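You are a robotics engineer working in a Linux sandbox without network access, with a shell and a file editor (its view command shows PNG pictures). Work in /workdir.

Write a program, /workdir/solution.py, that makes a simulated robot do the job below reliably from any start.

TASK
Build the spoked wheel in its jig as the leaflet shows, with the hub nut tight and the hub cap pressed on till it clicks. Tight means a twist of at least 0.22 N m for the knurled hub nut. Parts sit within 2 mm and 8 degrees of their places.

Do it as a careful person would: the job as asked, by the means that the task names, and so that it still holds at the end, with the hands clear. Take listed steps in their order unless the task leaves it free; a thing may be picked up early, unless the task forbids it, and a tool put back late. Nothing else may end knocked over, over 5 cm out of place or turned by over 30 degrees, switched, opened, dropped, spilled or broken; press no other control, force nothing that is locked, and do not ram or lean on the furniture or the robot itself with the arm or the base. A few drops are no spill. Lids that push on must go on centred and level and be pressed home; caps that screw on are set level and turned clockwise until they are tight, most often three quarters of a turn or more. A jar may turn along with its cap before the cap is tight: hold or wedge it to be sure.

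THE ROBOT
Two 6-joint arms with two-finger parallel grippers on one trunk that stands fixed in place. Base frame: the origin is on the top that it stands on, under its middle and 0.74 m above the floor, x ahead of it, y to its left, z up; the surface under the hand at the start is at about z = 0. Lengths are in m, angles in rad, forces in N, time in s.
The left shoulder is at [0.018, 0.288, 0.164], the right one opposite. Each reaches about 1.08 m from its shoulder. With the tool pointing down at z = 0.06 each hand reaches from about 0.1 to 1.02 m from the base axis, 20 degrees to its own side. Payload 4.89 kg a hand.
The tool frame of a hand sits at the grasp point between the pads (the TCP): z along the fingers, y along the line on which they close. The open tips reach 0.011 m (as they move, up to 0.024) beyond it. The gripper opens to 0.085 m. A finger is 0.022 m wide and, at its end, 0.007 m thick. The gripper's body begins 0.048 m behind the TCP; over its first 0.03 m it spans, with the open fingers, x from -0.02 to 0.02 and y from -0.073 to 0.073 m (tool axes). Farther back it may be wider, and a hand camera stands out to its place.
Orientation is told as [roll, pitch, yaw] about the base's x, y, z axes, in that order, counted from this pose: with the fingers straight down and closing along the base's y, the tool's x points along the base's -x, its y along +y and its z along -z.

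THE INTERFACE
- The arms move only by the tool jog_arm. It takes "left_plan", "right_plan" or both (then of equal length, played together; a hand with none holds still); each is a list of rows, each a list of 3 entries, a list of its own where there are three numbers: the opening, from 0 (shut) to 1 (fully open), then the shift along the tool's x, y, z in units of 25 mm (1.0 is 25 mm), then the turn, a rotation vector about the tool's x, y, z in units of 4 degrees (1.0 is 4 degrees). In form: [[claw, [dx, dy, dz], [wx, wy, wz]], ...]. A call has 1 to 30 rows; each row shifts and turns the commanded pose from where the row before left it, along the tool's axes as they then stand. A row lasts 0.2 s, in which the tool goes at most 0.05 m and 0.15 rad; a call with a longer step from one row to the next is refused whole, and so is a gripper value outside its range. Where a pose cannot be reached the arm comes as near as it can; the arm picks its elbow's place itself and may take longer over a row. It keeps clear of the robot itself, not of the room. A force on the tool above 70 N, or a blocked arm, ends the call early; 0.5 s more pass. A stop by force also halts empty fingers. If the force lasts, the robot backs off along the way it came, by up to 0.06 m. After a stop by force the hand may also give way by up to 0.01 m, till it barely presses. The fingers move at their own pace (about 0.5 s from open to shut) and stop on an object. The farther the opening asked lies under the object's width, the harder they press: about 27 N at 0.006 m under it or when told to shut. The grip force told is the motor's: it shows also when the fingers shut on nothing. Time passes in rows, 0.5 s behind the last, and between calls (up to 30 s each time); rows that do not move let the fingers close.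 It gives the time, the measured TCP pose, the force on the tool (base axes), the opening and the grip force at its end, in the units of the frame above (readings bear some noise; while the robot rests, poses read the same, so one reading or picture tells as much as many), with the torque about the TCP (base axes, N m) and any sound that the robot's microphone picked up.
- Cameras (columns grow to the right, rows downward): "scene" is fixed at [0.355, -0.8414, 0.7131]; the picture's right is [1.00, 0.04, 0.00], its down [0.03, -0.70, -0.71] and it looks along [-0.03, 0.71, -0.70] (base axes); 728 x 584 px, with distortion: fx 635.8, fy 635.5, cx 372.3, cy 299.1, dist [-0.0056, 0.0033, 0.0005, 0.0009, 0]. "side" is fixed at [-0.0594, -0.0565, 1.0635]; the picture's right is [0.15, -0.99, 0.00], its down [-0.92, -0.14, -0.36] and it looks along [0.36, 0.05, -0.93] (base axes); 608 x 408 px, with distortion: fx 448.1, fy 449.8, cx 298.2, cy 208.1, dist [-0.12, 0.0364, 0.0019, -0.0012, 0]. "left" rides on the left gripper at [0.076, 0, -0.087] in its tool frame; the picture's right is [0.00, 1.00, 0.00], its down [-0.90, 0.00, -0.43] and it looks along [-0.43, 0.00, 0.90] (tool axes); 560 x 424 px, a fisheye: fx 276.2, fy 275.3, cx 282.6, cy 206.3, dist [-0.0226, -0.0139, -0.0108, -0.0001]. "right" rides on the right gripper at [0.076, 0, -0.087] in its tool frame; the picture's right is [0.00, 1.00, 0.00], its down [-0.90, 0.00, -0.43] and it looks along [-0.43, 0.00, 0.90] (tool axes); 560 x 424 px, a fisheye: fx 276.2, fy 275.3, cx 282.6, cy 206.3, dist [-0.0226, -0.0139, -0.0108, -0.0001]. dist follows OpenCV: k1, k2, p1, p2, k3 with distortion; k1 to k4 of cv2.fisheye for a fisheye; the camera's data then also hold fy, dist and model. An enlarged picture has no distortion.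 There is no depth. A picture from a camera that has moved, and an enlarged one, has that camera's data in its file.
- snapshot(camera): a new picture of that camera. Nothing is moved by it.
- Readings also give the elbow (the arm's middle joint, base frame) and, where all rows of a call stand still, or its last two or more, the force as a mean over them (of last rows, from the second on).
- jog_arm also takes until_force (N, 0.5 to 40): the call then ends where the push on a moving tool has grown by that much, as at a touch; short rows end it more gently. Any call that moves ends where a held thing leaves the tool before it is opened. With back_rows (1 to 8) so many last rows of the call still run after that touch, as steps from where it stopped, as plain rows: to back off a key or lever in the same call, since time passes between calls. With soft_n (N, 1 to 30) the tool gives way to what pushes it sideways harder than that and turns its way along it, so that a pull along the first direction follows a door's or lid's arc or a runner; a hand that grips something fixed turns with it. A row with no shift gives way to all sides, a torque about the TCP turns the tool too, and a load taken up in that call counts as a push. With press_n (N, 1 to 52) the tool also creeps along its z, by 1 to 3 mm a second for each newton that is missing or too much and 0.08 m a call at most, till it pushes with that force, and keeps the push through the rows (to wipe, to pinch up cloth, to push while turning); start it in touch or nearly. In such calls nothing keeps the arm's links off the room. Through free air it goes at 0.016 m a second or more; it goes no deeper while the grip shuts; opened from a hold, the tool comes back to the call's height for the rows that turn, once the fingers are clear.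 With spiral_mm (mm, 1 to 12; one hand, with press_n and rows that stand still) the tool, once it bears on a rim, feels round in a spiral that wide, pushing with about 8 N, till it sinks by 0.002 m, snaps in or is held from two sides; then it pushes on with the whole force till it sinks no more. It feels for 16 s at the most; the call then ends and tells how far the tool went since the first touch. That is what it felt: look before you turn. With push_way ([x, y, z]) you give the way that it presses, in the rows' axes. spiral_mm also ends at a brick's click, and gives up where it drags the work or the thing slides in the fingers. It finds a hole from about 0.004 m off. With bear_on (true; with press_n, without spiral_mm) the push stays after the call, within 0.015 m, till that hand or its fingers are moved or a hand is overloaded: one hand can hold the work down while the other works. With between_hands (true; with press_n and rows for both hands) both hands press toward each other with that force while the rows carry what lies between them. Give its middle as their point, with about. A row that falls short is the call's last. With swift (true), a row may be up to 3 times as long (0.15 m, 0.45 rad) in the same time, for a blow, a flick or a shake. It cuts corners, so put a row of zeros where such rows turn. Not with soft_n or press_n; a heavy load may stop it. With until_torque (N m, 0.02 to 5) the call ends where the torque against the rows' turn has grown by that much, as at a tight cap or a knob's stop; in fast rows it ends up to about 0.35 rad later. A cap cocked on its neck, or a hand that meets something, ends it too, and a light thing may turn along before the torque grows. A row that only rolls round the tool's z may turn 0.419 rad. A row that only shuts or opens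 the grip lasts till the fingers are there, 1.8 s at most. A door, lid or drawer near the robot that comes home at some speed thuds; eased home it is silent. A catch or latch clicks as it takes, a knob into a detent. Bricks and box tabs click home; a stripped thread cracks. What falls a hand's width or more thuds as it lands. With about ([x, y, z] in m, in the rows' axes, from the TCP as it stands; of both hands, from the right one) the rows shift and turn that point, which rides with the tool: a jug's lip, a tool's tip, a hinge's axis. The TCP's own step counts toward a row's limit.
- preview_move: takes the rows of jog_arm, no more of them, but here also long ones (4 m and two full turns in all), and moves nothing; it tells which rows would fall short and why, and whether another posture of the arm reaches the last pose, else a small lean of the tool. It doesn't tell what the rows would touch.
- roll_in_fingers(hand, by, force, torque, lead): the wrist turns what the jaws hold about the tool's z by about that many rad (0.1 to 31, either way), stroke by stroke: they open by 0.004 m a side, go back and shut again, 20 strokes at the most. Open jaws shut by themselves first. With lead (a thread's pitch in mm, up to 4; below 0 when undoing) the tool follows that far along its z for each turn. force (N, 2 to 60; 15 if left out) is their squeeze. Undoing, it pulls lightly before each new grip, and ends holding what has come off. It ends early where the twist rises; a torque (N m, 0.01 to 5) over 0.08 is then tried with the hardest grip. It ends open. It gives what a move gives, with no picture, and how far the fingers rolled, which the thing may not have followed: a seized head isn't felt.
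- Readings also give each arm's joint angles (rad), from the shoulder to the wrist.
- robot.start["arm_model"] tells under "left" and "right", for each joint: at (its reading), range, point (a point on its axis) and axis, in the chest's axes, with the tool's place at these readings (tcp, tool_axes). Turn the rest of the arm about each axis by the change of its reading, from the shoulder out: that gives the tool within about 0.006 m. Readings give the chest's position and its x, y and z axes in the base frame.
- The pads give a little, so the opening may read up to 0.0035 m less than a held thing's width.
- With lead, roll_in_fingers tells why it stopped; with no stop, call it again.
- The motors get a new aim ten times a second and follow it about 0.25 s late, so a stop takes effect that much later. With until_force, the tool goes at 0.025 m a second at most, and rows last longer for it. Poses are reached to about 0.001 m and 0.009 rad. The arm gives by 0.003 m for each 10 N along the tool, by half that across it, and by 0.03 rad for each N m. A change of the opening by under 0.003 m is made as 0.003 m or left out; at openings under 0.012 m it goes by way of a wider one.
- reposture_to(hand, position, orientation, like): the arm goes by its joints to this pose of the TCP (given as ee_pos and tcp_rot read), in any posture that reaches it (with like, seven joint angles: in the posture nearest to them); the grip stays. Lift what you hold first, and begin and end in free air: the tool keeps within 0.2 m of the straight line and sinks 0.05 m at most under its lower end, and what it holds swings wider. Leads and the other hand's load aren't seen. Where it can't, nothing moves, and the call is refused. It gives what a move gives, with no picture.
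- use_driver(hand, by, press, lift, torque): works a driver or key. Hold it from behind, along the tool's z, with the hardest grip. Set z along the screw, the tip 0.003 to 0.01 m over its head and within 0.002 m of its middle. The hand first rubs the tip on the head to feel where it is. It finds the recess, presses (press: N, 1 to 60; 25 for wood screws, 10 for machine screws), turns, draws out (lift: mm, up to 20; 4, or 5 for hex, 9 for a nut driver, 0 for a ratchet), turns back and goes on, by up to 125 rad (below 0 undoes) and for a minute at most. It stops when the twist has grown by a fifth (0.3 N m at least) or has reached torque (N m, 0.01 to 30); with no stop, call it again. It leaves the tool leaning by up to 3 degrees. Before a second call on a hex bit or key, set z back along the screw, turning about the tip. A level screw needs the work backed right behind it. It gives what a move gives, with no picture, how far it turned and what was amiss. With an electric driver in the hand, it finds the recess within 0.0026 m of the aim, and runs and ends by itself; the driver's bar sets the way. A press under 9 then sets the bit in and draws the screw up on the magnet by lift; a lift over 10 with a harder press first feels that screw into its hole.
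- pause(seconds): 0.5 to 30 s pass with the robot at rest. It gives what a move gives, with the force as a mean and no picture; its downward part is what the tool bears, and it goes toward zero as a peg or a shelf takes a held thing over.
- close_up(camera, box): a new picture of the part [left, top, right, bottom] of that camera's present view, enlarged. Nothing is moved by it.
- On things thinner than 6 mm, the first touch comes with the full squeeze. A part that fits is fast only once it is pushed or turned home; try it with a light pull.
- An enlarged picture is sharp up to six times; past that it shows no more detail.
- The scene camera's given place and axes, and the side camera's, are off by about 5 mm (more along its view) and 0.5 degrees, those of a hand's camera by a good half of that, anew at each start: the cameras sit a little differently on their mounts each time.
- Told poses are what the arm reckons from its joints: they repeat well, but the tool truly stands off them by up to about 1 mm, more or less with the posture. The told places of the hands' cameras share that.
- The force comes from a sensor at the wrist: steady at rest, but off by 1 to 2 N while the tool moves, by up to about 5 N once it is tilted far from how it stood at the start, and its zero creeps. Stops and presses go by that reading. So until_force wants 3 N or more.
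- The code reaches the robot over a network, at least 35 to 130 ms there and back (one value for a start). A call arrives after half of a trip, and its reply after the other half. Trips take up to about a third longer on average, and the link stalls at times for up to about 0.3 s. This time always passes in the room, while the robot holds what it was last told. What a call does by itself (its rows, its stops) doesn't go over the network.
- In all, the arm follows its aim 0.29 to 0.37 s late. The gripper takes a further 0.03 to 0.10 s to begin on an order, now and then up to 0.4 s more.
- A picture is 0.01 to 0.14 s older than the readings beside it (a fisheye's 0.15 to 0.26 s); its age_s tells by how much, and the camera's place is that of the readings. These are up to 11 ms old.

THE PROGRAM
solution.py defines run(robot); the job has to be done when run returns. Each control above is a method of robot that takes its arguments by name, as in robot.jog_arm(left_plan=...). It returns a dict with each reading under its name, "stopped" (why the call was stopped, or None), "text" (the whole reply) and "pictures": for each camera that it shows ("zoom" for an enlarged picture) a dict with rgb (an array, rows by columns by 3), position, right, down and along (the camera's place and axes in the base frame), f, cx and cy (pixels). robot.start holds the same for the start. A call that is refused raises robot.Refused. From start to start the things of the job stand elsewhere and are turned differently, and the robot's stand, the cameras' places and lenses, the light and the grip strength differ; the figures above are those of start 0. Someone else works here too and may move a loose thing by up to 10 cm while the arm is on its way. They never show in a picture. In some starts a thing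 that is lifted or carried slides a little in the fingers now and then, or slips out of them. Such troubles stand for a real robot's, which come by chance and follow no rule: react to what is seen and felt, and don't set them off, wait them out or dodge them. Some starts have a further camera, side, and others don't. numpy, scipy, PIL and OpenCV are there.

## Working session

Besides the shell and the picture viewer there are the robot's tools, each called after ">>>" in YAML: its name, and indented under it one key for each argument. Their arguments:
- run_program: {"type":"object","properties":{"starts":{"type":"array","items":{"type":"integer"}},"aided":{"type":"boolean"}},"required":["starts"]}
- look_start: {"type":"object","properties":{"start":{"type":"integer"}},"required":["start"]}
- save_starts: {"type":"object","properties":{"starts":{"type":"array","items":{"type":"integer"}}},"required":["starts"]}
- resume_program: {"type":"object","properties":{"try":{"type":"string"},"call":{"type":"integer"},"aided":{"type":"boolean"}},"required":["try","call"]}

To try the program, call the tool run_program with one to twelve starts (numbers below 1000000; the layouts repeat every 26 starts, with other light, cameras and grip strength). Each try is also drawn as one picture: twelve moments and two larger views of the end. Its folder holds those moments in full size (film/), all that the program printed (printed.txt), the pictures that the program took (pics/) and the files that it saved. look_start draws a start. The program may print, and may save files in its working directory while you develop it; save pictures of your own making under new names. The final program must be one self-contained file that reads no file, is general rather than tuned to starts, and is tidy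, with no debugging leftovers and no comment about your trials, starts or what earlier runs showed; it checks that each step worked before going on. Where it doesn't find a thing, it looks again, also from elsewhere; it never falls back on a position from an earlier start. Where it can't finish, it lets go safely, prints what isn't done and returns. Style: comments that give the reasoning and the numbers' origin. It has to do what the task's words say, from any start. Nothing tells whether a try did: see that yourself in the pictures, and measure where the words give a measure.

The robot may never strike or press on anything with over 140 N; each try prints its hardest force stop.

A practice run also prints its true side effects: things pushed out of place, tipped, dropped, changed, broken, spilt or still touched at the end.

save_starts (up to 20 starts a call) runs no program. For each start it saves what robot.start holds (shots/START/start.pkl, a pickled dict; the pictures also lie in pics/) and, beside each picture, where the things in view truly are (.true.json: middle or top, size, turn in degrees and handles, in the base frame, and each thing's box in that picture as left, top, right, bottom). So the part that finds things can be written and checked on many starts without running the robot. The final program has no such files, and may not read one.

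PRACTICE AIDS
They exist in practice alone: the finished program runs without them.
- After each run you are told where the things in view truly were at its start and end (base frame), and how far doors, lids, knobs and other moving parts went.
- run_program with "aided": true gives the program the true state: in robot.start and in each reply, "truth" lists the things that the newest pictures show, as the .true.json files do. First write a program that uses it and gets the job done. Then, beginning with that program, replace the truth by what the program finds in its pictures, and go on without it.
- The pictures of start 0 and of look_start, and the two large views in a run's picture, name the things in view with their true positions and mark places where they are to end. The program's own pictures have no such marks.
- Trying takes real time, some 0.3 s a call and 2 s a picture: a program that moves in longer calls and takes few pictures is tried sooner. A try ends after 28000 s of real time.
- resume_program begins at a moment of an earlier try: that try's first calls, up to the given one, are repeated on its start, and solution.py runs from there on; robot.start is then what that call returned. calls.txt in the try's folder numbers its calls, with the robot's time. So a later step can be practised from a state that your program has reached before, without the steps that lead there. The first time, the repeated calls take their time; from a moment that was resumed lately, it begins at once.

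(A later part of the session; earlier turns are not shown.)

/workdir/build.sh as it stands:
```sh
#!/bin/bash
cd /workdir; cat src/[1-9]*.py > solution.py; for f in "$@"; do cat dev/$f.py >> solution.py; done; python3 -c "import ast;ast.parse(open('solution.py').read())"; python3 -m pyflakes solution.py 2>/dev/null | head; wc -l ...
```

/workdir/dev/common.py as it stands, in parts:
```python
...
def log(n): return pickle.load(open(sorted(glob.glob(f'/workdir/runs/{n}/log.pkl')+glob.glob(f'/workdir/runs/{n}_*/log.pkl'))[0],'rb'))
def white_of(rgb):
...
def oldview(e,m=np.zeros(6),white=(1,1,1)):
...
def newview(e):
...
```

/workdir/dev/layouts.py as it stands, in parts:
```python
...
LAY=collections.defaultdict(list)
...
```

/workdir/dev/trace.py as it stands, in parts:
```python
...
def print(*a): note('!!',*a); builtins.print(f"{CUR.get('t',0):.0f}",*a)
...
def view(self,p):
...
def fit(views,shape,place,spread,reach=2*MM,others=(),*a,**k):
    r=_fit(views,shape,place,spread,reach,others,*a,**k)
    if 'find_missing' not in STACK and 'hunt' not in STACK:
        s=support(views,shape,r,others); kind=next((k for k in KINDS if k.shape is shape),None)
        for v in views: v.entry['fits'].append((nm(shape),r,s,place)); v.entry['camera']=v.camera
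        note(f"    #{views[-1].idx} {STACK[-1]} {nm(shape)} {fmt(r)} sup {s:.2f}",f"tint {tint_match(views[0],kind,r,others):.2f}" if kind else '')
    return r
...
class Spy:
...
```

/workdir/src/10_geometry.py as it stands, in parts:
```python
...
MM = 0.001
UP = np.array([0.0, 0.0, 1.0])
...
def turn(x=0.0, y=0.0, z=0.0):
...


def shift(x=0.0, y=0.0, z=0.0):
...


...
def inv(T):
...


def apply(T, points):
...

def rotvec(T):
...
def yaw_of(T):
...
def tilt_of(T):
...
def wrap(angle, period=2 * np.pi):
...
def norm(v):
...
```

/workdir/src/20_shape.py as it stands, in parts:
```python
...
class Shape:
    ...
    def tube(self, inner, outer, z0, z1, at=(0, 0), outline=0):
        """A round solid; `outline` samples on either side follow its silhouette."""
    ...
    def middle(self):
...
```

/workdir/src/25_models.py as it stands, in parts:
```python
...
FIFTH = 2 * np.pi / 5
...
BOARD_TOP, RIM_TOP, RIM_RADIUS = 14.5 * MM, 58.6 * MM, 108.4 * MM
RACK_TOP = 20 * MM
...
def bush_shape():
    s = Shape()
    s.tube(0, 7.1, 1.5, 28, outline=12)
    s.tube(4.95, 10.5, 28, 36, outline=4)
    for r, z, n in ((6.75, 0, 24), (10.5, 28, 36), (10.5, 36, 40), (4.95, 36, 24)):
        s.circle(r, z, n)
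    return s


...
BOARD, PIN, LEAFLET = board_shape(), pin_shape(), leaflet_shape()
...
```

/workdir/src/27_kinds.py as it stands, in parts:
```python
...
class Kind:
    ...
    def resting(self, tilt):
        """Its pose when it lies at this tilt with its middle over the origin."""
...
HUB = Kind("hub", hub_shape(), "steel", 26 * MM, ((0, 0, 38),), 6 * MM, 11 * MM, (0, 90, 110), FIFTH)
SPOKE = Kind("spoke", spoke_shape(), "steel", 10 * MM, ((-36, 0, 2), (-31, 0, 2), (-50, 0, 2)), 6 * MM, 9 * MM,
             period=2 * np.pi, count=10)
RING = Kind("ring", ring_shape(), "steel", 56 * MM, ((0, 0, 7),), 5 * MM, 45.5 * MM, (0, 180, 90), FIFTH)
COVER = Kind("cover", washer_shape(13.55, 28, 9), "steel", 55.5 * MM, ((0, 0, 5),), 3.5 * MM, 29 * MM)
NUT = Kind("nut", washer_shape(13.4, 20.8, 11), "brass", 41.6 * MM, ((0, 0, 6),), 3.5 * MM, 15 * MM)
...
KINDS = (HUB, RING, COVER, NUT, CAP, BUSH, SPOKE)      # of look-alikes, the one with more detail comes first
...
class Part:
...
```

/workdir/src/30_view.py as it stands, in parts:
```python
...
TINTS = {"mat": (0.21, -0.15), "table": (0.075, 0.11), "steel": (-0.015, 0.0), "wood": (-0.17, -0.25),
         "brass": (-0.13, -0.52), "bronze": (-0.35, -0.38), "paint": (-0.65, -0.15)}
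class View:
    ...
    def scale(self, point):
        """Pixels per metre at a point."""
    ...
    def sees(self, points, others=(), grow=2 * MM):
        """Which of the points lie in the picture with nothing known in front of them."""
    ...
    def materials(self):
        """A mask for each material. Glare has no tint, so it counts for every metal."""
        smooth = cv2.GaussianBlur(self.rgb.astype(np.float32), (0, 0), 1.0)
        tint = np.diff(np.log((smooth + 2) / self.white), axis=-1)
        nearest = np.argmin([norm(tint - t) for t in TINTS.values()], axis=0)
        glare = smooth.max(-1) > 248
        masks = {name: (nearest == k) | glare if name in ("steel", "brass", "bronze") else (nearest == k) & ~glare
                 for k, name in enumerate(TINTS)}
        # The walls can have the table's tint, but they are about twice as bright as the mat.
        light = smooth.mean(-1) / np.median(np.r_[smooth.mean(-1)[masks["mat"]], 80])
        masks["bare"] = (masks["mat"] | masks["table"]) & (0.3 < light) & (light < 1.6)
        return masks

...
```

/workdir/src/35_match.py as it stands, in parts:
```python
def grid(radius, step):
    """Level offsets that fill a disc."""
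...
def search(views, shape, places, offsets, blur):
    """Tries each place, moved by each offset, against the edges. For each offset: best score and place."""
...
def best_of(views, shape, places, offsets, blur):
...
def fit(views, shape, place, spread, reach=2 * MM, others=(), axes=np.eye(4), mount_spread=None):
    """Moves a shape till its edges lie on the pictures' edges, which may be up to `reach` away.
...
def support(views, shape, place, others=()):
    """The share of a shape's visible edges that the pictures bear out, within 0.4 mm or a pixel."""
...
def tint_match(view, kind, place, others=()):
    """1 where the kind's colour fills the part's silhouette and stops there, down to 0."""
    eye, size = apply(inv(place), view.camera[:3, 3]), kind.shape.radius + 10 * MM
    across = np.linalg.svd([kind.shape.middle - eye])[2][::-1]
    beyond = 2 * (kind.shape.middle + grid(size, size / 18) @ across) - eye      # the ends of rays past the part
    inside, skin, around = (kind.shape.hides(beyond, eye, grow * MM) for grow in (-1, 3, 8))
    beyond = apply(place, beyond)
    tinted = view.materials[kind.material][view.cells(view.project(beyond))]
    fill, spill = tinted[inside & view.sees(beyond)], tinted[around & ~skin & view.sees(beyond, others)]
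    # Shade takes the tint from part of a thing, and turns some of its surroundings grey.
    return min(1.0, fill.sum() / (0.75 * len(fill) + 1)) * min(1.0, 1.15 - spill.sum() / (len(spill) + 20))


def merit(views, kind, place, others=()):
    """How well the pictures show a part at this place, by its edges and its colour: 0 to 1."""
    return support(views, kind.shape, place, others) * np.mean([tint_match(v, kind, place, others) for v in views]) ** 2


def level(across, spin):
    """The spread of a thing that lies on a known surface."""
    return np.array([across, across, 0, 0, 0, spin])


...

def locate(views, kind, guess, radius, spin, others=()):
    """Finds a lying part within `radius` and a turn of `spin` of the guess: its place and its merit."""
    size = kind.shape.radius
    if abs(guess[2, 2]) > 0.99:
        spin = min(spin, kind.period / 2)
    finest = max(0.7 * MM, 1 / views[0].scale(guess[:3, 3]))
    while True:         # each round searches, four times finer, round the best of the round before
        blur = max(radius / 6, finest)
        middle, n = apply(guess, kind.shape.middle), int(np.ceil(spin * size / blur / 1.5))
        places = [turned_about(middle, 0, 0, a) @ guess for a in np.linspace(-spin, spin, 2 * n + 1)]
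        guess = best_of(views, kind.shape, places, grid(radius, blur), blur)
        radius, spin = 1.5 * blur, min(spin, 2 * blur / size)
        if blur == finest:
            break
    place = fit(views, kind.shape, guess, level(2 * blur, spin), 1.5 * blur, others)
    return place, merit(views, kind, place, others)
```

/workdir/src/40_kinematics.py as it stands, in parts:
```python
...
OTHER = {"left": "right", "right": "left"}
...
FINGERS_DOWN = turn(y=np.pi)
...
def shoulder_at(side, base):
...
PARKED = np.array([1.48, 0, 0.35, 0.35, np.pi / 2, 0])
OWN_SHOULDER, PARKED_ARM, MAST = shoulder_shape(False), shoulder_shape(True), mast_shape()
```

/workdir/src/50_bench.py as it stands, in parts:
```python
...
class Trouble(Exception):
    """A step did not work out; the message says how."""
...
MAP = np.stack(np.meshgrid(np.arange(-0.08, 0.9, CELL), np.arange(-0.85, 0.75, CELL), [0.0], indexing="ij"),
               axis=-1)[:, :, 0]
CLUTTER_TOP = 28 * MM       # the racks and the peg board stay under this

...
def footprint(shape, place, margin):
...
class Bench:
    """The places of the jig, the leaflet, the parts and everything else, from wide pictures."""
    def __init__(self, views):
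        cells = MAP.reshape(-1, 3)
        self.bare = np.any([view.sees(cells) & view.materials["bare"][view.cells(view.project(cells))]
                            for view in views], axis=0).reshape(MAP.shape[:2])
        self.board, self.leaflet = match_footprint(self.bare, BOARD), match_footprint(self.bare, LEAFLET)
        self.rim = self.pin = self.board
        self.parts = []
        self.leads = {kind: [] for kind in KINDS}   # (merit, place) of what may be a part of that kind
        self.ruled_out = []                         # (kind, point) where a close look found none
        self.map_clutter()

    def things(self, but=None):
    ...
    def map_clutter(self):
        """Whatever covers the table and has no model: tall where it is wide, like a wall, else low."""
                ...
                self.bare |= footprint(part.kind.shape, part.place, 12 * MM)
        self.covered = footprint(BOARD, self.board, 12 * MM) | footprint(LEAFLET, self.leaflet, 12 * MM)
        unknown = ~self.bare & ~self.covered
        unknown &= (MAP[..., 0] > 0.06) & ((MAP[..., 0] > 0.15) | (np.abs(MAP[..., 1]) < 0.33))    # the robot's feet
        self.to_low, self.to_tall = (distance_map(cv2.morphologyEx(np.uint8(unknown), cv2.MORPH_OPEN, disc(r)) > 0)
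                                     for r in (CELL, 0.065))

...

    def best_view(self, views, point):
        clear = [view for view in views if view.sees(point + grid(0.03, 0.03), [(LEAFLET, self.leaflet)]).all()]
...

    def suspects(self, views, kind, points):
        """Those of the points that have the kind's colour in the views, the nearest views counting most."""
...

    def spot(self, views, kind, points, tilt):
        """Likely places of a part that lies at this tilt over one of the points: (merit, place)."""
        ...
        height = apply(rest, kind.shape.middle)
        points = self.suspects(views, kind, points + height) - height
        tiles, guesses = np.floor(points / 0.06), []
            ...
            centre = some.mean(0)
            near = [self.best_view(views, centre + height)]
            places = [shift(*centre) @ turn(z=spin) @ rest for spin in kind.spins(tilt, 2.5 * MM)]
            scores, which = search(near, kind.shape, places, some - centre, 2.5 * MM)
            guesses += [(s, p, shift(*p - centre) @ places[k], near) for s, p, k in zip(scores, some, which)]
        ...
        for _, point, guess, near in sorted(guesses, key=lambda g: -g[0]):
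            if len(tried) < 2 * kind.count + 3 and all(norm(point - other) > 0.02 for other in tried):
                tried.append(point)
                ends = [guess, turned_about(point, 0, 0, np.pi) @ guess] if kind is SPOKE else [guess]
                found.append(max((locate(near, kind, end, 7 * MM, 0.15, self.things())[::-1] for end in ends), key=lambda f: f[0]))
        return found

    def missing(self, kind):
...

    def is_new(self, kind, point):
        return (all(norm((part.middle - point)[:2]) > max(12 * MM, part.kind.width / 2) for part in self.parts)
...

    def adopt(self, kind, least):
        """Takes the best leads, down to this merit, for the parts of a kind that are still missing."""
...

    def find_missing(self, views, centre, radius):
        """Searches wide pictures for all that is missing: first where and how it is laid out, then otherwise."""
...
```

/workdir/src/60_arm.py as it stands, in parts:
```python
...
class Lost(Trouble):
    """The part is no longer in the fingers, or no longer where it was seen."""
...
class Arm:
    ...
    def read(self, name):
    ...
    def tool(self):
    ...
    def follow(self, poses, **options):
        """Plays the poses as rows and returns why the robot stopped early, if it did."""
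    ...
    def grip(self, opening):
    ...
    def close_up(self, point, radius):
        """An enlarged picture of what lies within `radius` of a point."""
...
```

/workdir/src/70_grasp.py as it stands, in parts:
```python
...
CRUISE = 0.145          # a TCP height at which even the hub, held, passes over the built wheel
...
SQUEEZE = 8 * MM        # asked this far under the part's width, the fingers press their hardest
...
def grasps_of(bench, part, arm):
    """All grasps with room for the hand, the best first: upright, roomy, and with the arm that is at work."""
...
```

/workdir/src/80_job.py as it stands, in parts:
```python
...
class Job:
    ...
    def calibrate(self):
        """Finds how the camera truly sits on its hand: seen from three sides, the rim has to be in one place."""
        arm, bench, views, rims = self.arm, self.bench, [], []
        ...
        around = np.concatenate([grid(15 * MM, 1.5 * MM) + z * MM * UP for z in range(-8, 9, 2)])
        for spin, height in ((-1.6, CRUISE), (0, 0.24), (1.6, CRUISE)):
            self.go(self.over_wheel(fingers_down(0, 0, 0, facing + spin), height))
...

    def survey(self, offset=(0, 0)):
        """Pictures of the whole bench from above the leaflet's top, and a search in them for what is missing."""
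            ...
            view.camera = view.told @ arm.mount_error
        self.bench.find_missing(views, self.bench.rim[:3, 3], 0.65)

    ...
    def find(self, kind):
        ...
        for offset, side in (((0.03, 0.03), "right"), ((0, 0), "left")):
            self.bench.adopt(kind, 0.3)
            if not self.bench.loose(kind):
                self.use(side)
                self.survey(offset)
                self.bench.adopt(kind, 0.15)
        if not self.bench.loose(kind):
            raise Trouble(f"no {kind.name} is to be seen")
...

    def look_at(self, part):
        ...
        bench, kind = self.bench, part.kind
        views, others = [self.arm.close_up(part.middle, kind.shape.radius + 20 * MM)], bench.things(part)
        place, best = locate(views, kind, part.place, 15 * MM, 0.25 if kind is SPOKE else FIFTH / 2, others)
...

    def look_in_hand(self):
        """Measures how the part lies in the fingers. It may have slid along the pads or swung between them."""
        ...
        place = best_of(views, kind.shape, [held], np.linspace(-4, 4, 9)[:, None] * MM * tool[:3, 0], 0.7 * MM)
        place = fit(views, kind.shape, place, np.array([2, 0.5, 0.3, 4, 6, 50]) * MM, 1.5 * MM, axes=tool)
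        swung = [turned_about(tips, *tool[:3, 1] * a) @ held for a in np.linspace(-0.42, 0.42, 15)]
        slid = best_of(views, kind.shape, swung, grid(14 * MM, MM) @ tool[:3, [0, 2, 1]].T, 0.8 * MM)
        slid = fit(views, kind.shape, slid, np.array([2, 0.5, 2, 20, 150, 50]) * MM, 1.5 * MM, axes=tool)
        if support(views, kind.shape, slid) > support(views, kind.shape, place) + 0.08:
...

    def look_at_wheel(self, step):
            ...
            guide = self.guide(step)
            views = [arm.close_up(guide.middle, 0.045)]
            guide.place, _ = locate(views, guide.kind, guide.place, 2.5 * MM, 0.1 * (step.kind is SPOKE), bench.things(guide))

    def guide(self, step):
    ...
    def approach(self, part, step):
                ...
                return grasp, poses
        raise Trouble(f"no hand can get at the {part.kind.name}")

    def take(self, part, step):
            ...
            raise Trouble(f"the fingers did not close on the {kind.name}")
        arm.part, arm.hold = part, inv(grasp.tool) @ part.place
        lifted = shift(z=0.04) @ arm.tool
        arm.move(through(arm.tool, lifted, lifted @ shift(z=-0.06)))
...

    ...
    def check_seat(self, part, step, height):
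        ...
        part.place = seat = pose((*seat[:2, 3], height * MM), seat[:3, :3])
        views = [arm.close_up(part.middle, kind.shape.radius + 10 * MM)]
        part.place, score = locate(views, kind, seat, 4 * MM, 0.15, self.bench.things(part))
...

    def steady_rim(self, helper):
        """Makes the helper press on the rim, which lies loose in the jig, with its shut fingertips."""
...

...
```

View /workdir/view/s.jpg

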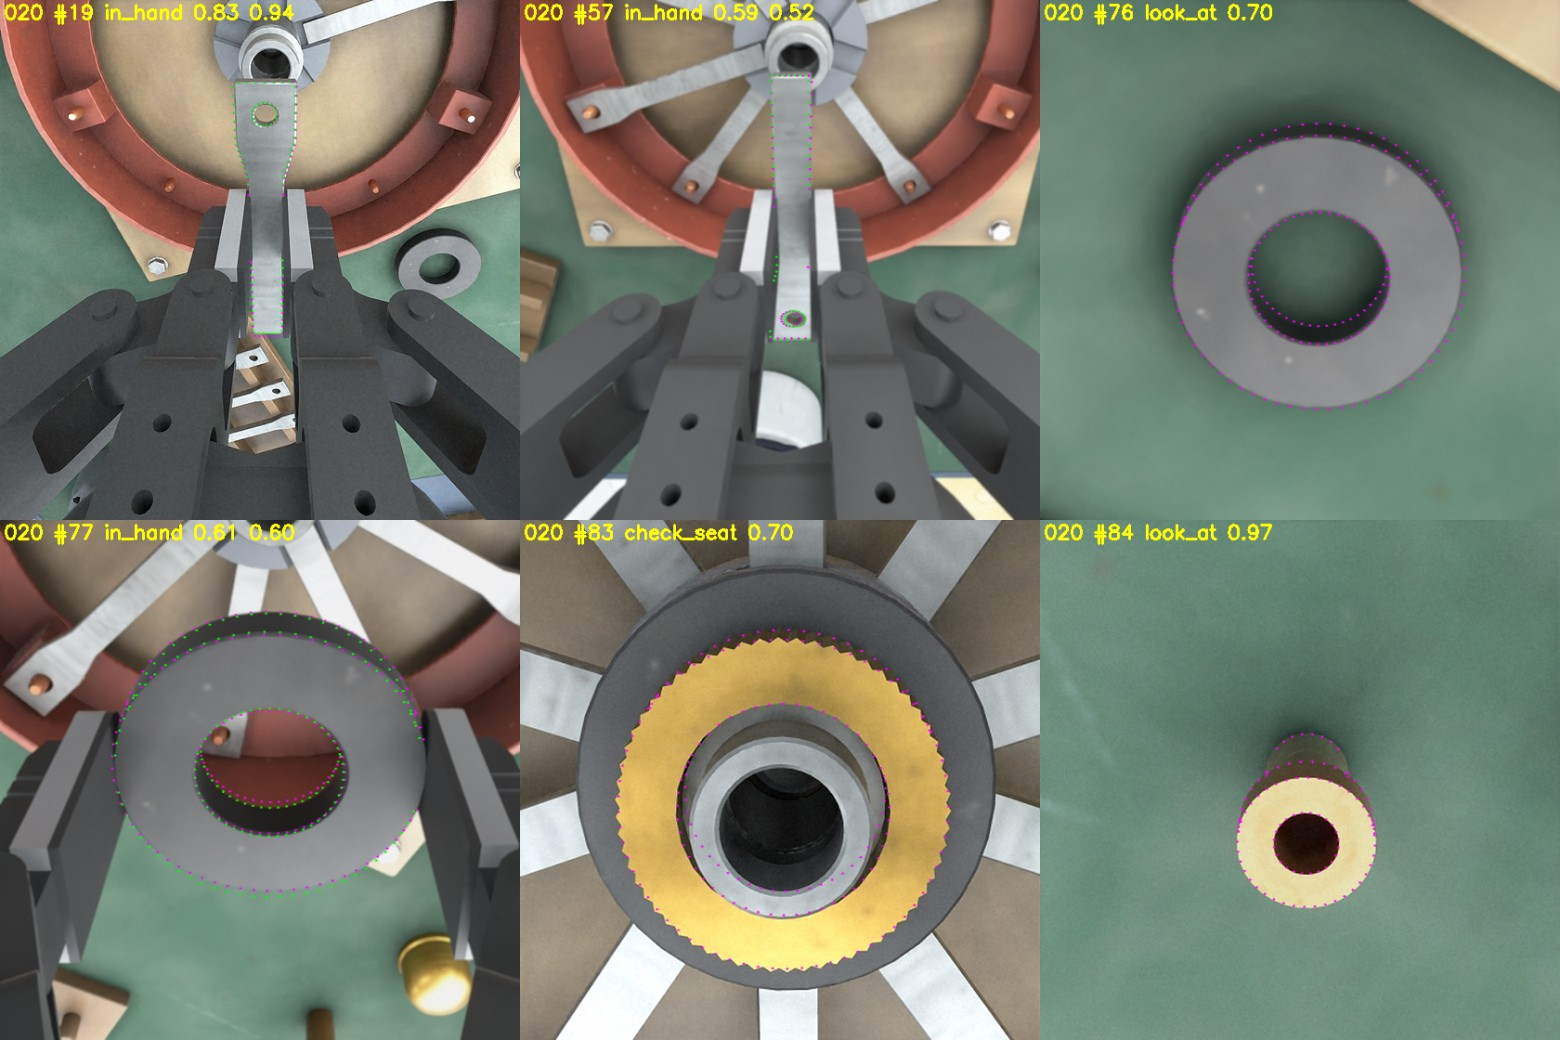

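```bash
cd /workdir && cat > dev/ed.py <<'E'
def sub(f,a,b,n=1):
    f='/workdir/'+f; s=open(f).read(); assert s.count(a)>=1,(f,a); assert n!=1 or s.count(a)==1,('many',f,a); open(f,'w').write(s.replace(a,b))
def cut(f,a,b,new):
    f='/workdir/'+f; s=open(f).read(); i=s.index(a); j=s.index(b,i+1) if b else len(s); open(f,'w').write(s[:i]+new+s[j:])
E
python3 - <<'E'
exec(open('/workdir/dev/ed.py').read())
sub('src/25_models.py',"    s.tube(0, 7.1, 1.5, 28, outline=12)","    s.tube(0, 7.1, 0, 28, outline=12)")
sub('src/25_models.py',"((6.75, 0, 24), (10.5, 28, 36)","((6.75, 0, 24), (4.95, 0, 16), (10.5, 28, 36)")
cut('src/30_view.py','''        """A mask for each material.''','        # The walls can','''        """A mask for each material. Highlights wash the tint out, so they count for the yellow metals."""
        smooth = cv2.GaussianBlur(self.rgb.astype(np.float32), (0, 0), 1.0)
        tint = np.diff(np.log((smooth + 2) / self.white), axis=-1)
        nearest = np.argmin([norm(tint - t) for t in TINTS.values()], axis=0)
        highlight = (smooth[..., 0] > 225) & (tint[..., 1] < 0.03)
        masks = {name: (nearest == k) | highlight & (name in ("brass", "bronze")) for k, name in enumerate(TINTS)}
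        masks["steel"] |= smooth.min(-1) > 225
''')
cut('src/35_match.py','def merit','def level','''def merit(view, kind, place, others=()):
    """How well a picture shows a part at this place, 0 to 1. In wide pictures edges alone prove too little."""
    colour = 1.0 if view.fisheye is None else tint_match(view, kind, place, others) ** 2
    return colour * support([view], kind.shape, place, others)


''')
sub('src/35_match.py','def locate(views,','def locate(view,')
sub('src/35_match.py','1 / views[0].scale(guess','1 / view.scale(guess')
sub('src/35_match.py','best_of(views, kind.shape, places, grid','best_of([view], kind.shape, places, grid')
sub('src/35_match.py','fit(views, kind.shape, guess','fit([view], kind.shape, guess')
sub('src/35_match.py','merit(views, kind, place, others)','merit(view, kind, place, others)')
B='src/50_bench.py'
sub(B,"near = [self.best_view(views, centre + height)]","near = self.best_view(views, centre + height)")
sub(B,"search(near, kind.shape","search([near], kind.shape")
sub(B,"        self.leads = {kind: [] for kind in KINDS}   # (merit, place) of what may be a part of that kind\n        self.ruled_out = []                         #","        self.ruled_out = []     #")
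cut(B,'    def adopt',None,'''    def find_missing(self, views, centre, radius, least=0.25):
        """Searches wide pictures for the parts that are missing, and takes the best leads down to the least merit."""
        region = (self.to_tall > 0) & ~footprint(LEAFLET, self.leaflet, 0) & (norm((MAP - centre)[..., :2]) < radius)
        on_board = footprint(BOARD, self.board, 0)
        floors = [MAP[region & ~on_board], MAP[region & on_board] + BOARD_TOP * UP,
                  MAP[region & (self.to_low < 15 * MM)] + RACK_TOP * UP]
        for kind in KINDS:
            leads = []
            for floor, tilt in product(floors[::-1] if kind is SPOKE else floors, np.radians(kind.tilts)):
                # The way that parts are laid out comes first; the others are tried while doubt remains.
                if sum(score > 0.55 for score, _ in leads) < self.missing(kind) and len(floor):
                    likely = 0.85 if leads else 1.0
                    found = [(likely * score, Part(kind, place)) for score, place in self.spot(views, kind, floor, tilt)]
                    leads += [(score, part) for score, part in found if self.is_new(part)]
            for score, part in sorted(leads, key=lambda lead: -lead[0]):
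                if score > least and self.missing(kind) and self.is_new(part):
                    self.parts.append(part)
        self.map_clutter()


''')
cut(B,'    def is_new','    def find_missing','''    def is_new(self, part):
        taken = [(other.middle, max(12 * MM, other.kind.width / 2)) for other in self.parts]
        taken += [(point, 12 * MM) for kind, point in self.ruled_out if kind is part.kind]
        return all(norm((part.middle - point)[:2]) > radius for point, radius in taken)

''')
J='src/80_job.py'
sub(J,"seen from three sides, the rim has to be in one place","seen from opposite sides, the rim has to be in one place")
sub(J,"((-1.6, CRUISE), (0, 0.24), (1.6, CRUISE))","((-1.57, 0.27), (-1.57, 0.11), (1.57, 0.11), (1.57, 0.27))")
sub(J,"    def survey(self, offset=(0, 0)):","    def survey(self, offset=(0, 0), least=0.25):")
sub(J,"        self.bench.find_missing(views, self.bench.rim[:3, 3], 0.65)","        self.bench.ruled_out.clear()\n        self.bench.find_missing(views, self.bench.rim[:3, 3], 0.65, least)")
sub(J,"            self.bench.adopt(kind, 0.3)\n","")
sub(J,"                self.survey(offset)\n                self.bench.adopt(kind, 0.15)\n","                self.survey(offset, 0.18)\n")
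cut(J,'        views, others = [self.arm.close_up(part.middle','    def look_in_hand','''        view, others = self.arm.close_up(part.middle, kind.shape.radius + 20 * MM), bench.things(part)
        place, best = locate(view, kind, part.place, 15 * MM, 0.25 if kind is SPOKE else FIFTH / 2, others)
        seen = Part(kind, place)
        if best < 0.72:     # it may lie another way up, or be a look-alike
            best += 0.08
            for other in (kind, *{HUB: [RING], RING: [COVER]}.get(kind, [])):
                for tilt in np.radians(other.tilts if other is kind else [0]):
                    guess = shift(*part.middle[:2], part.foot) @ other.resting(tilt)
                    place, score = locate(view, other, guess, 18 * MM, np.pi, others)
                    if score > best:
                        seen, best = Part(other, place), score
        if seen.kind is not kind and best > 0.5:
            bench.parts = [other for other in bench.parts if other.kind is not seen.kind] + [seen]
        if seen.kind is not kind or best <= 0.5:
            bench.ruled_out.append((kind, part.middle))
            raise Lost(part, "is not where it was seen")
        part.place = seen.place

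''')
sub(J,"np.array([2, 0.5, 0.3, 4, 6, 50])","np.array([2, 0.7, 0.5, 4, 6, 50])")
sub(J,"np.array([2, 0.5, 2, 20, 150, 50])","np.array([2, 0.7, 2, 20, 150, 50])")
sub(J,"""            views = [arm.close_up(guide.middle, 0.045)]
            guide.place, _ = locate(views,""","""            view = arm.close_up(guide.middle, 0.045)
            guide.place, _ = locate(view,""")
sub(J,"""        raise Trouble(f"no hand can get at the {part.kind.name}")""","""        self.bench.ruled_out.append((part.kind, part.middle))
        raise Lost(part, "seems to lie where no hand can get at it")""")
sub(J,"        arm.part, arm.hold = part, inv(grasp.tool) @ part.place\n","""        x, _, z = (inv(arm.tool) @ grasp.tool)[:3, 3]     # the pads centre the part; the hand's other errors stay
        arm.part, arm.hold = part, shift(x, 0, z) @ inv(grasp.tool) @ part.place
""")
cut(J,"        views = [arm.close_up(part.middle, kind.shape.radius + 10 * MM)]","    def steady_rim",'''        view = arm.close_up(part.middle, kind.shape.radius + 10 * MM)
        part.place, score = locate(view, kind, seat, 4 * MM, 0.15, self.bench.things(part))
        if score < 0.4:
            raise Lost(part, "is not in its seat")
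        if norm(apply(part.place, kind.shape.corners) - apply(seat, kind.shape.corners)).max() > 2.6 * MM:
            raise Trouble(f"the {kind.name} lies askew in its seat")

''')
T='dev/trace.py'
sub(T,"f\"tint {tint_match(views[0],kind,r,others):.2f}\" if kind else '')","'')")
E
cat > dev/nuttest.py <<'E'

_sg=Spy.__getattr__
def sg(s,n):
    g=_sg(s,n)
    if n!='roll_in_fingers': return g
    def h(**k):
        r=g(**k)
        if r['stopped']:
            a=CUR['job'].arm; a.readings.update(r); a.grip(NUT.width-SQUEEZE); T=a.tool; out=[]
            for i in range(1,12):
                U=T@turn(z=.012*i); a.follow([U,U]); q=a.read('wrist_torque')[2]; out.append(f"{rotvec(inv(T)@a.tool)[2]:.3f}:{q:.2f}")
                if abs(q)>.27: break
            print('twist',*out); a.follow([T,T]); a.grip(.062)
        return r
    return h
Spy.__getattr__=sg
E
./build.sh trace nuttest; python3 - <<'E'
exec(open('/workdir/dev/common.py').read())
for n in (23,24):
    L=log(f'019_start{n}'); W=[e for e in L if e['tag']=='wide']; V=[oldview(e,white=white_of(e['pic']['rgb'])) for e in W]
    t=time.time(); B=Bench(V); B.find_missing(V,B.rim[:3,3],.65); print(time.time()-t)
    class A: side='right'; joints=np.zeros(6)
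    for p in B.parts:
        t=time.time(); G=grasps_of(B,p,A); g=G[0] if G else None
        print(p.kind.name,p.middle,round(np.degrees(tilt_of(p.place))),len(G),g and (g.side,round(g.cost,2),g.set_down,round(np.degrees(tilt_of(g.tool@FINGERS_DOWN)))),round(time.time()-t,1))
E
```

```text
1700 solution.py
35.02044987678528
hub [0.323 0.369 0.031] 0 224 ('right', np.float64(0.07), None, 0) 0.3
ring [0.506 0.242 0.008] 0 144 ('right', np.float64(0.38), None, 0) 0.3
cover [ 0.412 -0.203  0.004] 0 117 ('right', np.float64(0.51), None, 0) 0.3
nut [ 0.378 -0.396  0.006] 0 249 ('right', np.float64(0.25), None, 0) 0.3
cap [ 0.295 -0.436  0.01 ] 0 166 ('left', np.float64(1.11), None, 0) 0.2
bush [ 0.257 -0.558  0.029] 83 7 ('right', np.float64(5.66), np.float64(-0.4986232791553129), 54) 0.0
spoke [0.214 0.276 0.022] 0 34 ('right', np.float64(0.73), None, 0) 0.0
spoke [ 0.201 -0.342  0.022] 0 18 ('left', np.float64(1.68), None, 0) 0.0
spoke [ 0.14  -0.201  0.022] 0 36 ('left', np.float64(1.64), None, 0) 0.0
spoke [ 0.185 -0.307  0.022] 0 18 ('left', np.float64(2.27), None, 0) 0.0
spoke [ 0.173 -0.273  0.022] 0 24 ('left', np.float64(2.29), None, 0) 0.0
spoke [ 0.157 -0.237  0.022] 0 32 ('left', np.float64(1.64), None, 0) 0.0
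spoke [0.217 0.237 0.022] 0 36 ('right', np.float64(0.75), None, 0) 0.0
spoke [0.224 0.158 0.022] 0 54 ('right', np.float64(0.71), None, 0) 0.1
spoke [0.22  0.198 0.022] 0 44 ('right', np.float64(0.74), None, 0) 0.1
spoke [0.227 0.118 0.022] 0 52 ('right', np.float64(0.71), None, 0) 0.1
33.452802658081055
hub [0.4   0.166 0.031] 0 317 ('right', np.float64(0.07), None, 0) 0.3
ring [ 0.579 -0.405  0.008] 180 28 ('right', np.float64(9.05), np.float64(0.9207963267948873), 37) 0.1
cover [0.441 0.278 0.004] 0 204 ('right', np.float64(0.12), None, 0) 0.3
nut [ 0.36  -0.53   0.005] 0 154 ('right', np.float64(0.13), None, 0) 0.2
cap [ 0.484 -0.381  0.01 ] 0 175 ('right', np.float64(0.24), None, 0) 0.3
bush [ 0.09  -0.268  0.018] 0 138 ('left', np.float64(1.21), None, 0) 0.2
spoke [ 0.243 -0.305  0.022] 0 31 ('left', np.float64(1.68), None, 0) 0.0
spoke [0.303 0.108 0.022] 0 54 ('right', np.float64(0.68), None, 0) 0.1
spoke [ 0.247 -0.344  0.022] 0 26 ('left', np.float64(1.69), None, 0) 0.0
spoke [0.234 0.202 0.022] 0 54 ('right', np.float64(0.7), None, 0) 0.0
spoke [ 0.254 -0.422  0.022] 0 19 ('left', np.float64(1.69), None, 0) 0.0
spoke [ 0.24  -0.266  0.022] 0 36 ('left', np.float64(1.67), None, 0) 0.0
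spoke [ 0.25  -0.383  0.022] 0 25 ('left', np.float64(1.69), None, 0) 0.0
spoke [0.257 0.171 0.022] 0 56 ('right', np.float64(0.69), None, 0) 0.0
spoke [0.21  0.234 0.022] 0 30 ('right', np.float64(0.69), None, 0) 0.0
spoke [0.28  0.14  0.022] 0 57 ('right', np.float64(0.69), None, 0) 0.0
```

```bash
cd /workdir && python3 - <<'E'
exec(open('/workdir/dev/ed.py').read())
B='src/50_bench.py'
cut(B,'    def best_view','    def suspects','''    def best_views(self, views, point):
        """The two views that show a point from nearest, with the leaflet and the shoulders out of the way."""
        tall = [(LEAFLET, self.leaflet), (MAST, np.eye(4)), *((PARKED_ARM, shoulder_at(s, PARKED[0])) for s in OTHER)]
        clear = [view for view in views if view.sees(point + grid(0.025, 0.025), tall).all()]
        return sorted(clear or views, key=lambda view: -view.scale(point))[:2]

''')
sub(B,"near = self.best_view(views, centre + height)","near = self.best_views(views, centre + height)")
sub(B,"search([near], kind.shape","search(near[:1], kind.shape")
cut(B,"                found.append(max(","        return found","""                place, score = max((locate(near[0], kind, end, 7 * MM, 0.15, self.things()) for end in ends),
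                                   key=lambda result: result[1])
                second = locate(near[-1], kind, place, 3 * MM, 0, self.things())[1]
                found.append((0.6 * score + 0.4 * second, place))
""")
sub('src/35_match.py',"min(1.0, 1.15 - spill.sum() / (len(spill) + 20))","min(1.0, 1 + excused - spill.sum() / (len(spill) + 20))")
sub('src/35_match.py',"surroundings grey.\n","surroundings grey.\n    excused = 0.15 if kind.material == \"steel\" else 0.0\n")
E
python3 dev/t4.py 0 13 23 1 4 8 > /tmp/a.txt & python3 dev/t4.py 10 11 14 17 21 24 > /tmp/b.txt; wait; cat /tmp/a.txt /tmp/b.txt | grep -v 'bush 180' | sed 's/ [0-9.]*s$//' | awk '/^[0-9]/{printf "\n%s ",$1; next}/spoke/{printf "spoke %s %s %s",$3,$12,$13; next}{printf "%s %s %s|", $1,$3,$4}' | sed 's/0\././g'
```

```text
0 hub .72/5 .10/X|ring .60/X .44/X|cover .76/5 .59/X|nut .89/5 .19/X|cap .25/X .47/3|bush .69/6 .08/X|bush .01/X .02/X|spoke .81/4 .93/5 .01/X
13 hub .71/6 .14/X|ring .57/X .48/X|cover .76/7 .59/X|nut .92/6 .09/X|cap .27/X .44/9|bush .11/X .71/7|bush .01/X .08/X|spoke .92/6 .93/8 .43/X
23 hub .66/6 .13/X|ring .60/3 .51/X|cover .79/4 .71/X|nut .89/6 .10/X|cap .16/X .46/5|bush .07/X .07/X|bush .17/X .36/5|spoke .65/4 .40/X .86/3
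1 hub .69/2 .54/X|ring .73/2 .61/X|cover .71/2 .83/X|nut .87/2 .09/X|cap .28/X .44/1|bush .90/1 .12/X|bush .02/X .10/4|spoke .93/2 .92/3 .35/X
4 hub .11/X .44/X|ring .62/6 .40/X|cover .70/5 .75/X|nut .79/5 .10/X|cap .32/X .48/5|bush .79/5 .25/X|bush .08/X .08/11|spoke .87/7 .01/X .55/13R
8 hub .61/2 .50/X|ring .71/3 .51/X|cover .80/2 .80/X|nut .58/3 .12/X|cap .20/X .52/4|bush .75/2 .18/X|bush .02/X .08/X|spoke .89/3 .32/X .68/3
10 hub .63/6 .48/X|ring .71/6 .49/X|cover .85/X .68/6|nut .93/6 .15/X|cap .22/X .51/7|bush .68/6 .13/X|bush .00/X .07/4|spoke .93/5 .88/5 .08/X
11 hub .56/5 .44/X|ring .63/4 .49/X|cover .79/4 .79/X|nut .82/4 .08/X|cap .30/X .53/6|bush .53/5 .15/X|bush .07/5 .09/X|spoke .91/4 .91/5 .18/X
14 hub .60/1 .48/X|ring .68/1 .53/X|cover .85/X .73/2|nut .83/1 .15/X|cap .30/X .49/3|bush .93/1 .02/X|bush .16/2 .02/X|spoke .92/1 .85/1 .43/X
17 hub .60/3 .47/X|ring .69/4 .49/X|cover .77/4 .77/X|nut .86/3 .13/X|cap .22/X .47/2|bush .78/3 .10/X|bush .12/X .12/1|spoke .89/2 .83/2 .30/X
21 hub .69/3 .41/X|ring .73/4 .50/X|cover .86/X .82/3|nut .72/3 .13/X|cap .21/X .44/5|bush .87/3 .05/X|bush .09/13 .04/X|spoke .94/3 .54/14 .21/X
24 hub .55/6 .14/X|ring .66/6 .49/X|cover .86/X .77/6|nut .79/5 .11/X|cap .33/X .32/4|bush .61/6 .11/X|bush .07/X .08/X|spoke .74/6 .87/6 .49/X
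```

```bash
cd /workdir && python3 - <<'E'
exec(open('/workdir/dev/ed.py').read())
B='src/50_bench.py'
cut(B,'    def is_new','    def find_missing','''    def unclaimed(self, kind, points):
        """Which of the points lie off the known parts, and off the places where this kind was ruled out."""
        taken = [(other.middle, max(12 * MM, other.kind.width / 2)) for other in self.parts]
        taken += [(point, 12 * MM) for other, point in self.ruled_out if other is kind]
        return np.all([norm((points - point)[..., :2]) > radius for point, radius in [(0 * UP, 0), *taken]], axis=0)

''')
sub(B,"        points = self.suspects(views, kind, points + height) - height","        points = self.suspects(views, kind, points[self.unclaimed(kind, points)] + height) - height")
sub(B,"self.is_new(part)","self.unclaimed(kind, part.middle)",2)
sub(B,"2 * kind.count + 3","2 * self.missing(kind) + 5")
sub(B,"        on_board = footprint(BOARD, self.board, 0)\n","        region &= ~ROBOT_FEET\n        on_board = footprint(BOARD, self.board, 0)\n")
cut(B,"        self.covered = ","        self.to_low, self","""        known = footprint(BOARD, self.board, 12 * MM) | footprint(LEAFLET, self.leaflet, 12 * MM)
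        unknown = ~(self.bare | known | ROBOT_FEET) & (MAP[..., 0] > 0.06)
""")
sub(B,"CLUTTER_TOP = 28","ROBOT_FEET = (MAP[..., 0] < 0.14) & (np.abs(MAP[..., 1]) > 0.35)      # and what they hide from the cameras\nCLUTTER_TOP = 28")
E
cat > dev/t4.py <<'E'
exec(open('dev/common.py').read())
exec(open('dev/layouts.py').read().split("if __name__")[0])
cv2.setNumThreads(1)
for r in sys.argv[1:]:
    n=int(r.split('start')[1])%26; L=log(r)
    if r.startswith('019'): V=[oldview(e,white=white_of(e['pic']['rgb'])) for e in L if e['tag']=='wide']
    else:
        m=next(e['mount'] for e in L if e['hand']=='right' and e['tag'] not in('survey','calibrate')); V=[newview({**e,'mount':m}) for e in L[:5]]
    t=time.time(); B=Bench(V); B.find_missing(V,B.rim[:3,3],.65); out=[]
    for p in B.parts:
        x=min([x for x in LAY[n] if x['name'].endswith(p.kind.name)],key=lambda x:norm(p.middle-x['centre']))
        if norm(p.middle-x['centre'])>.011 or abs(tilt_of(p.place)-np.radians(x['tilt']))>.2 or (p.kind is SPOKE and abs(wrap(yaw_of(p.place)-np.radians(x['yaw'])))>.2): out.append((p.kind.name,p.middle,round(tilt_of(p.place),1)))
    print(r,len(B.parts),out,round(time.time()-t))
E
export OMP_NUM_THREADS=1; python3 dev/t4.py 019_start{0,13,23,1,4,8} > /tmp/a.txt & python3 dev/t4.py 019_start{10,11,14,17,21,24} > /tmp/b.txt; wait; cat /tmp/a.txt /tmp/b.txt; ./build.sh trace nuttest
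```

```text
019_start0 16 [] 39
019_start13 16 [('ring', array([ 0.309, -0.473,  0.008]), np.float64(3.1)), ('cover', array([0.188, 0.43 , 0.004]), np.float64(0.0))] 41
019_start23 16 [] 45
019_start1 16 [] 37
019_start4 16 [] 110
019_start8 16 [] 37
019_start10 16 [] 41
019_start11 16 [] 43
019_start14 16 [] 37
019_start17 16 [] 38
019_start21 16 [] 37
019_start24 16 [] 95
1708 solution.py
```

```bash
cd /workdir && sed -i 's/score > 0.55 for score/score > 0.45 for score/; s/likely = 0.85 if/likely = 0.75 if/' src/50_bench.py && ./build.sh trace nuttest
```

```text
1708 solution.py
```

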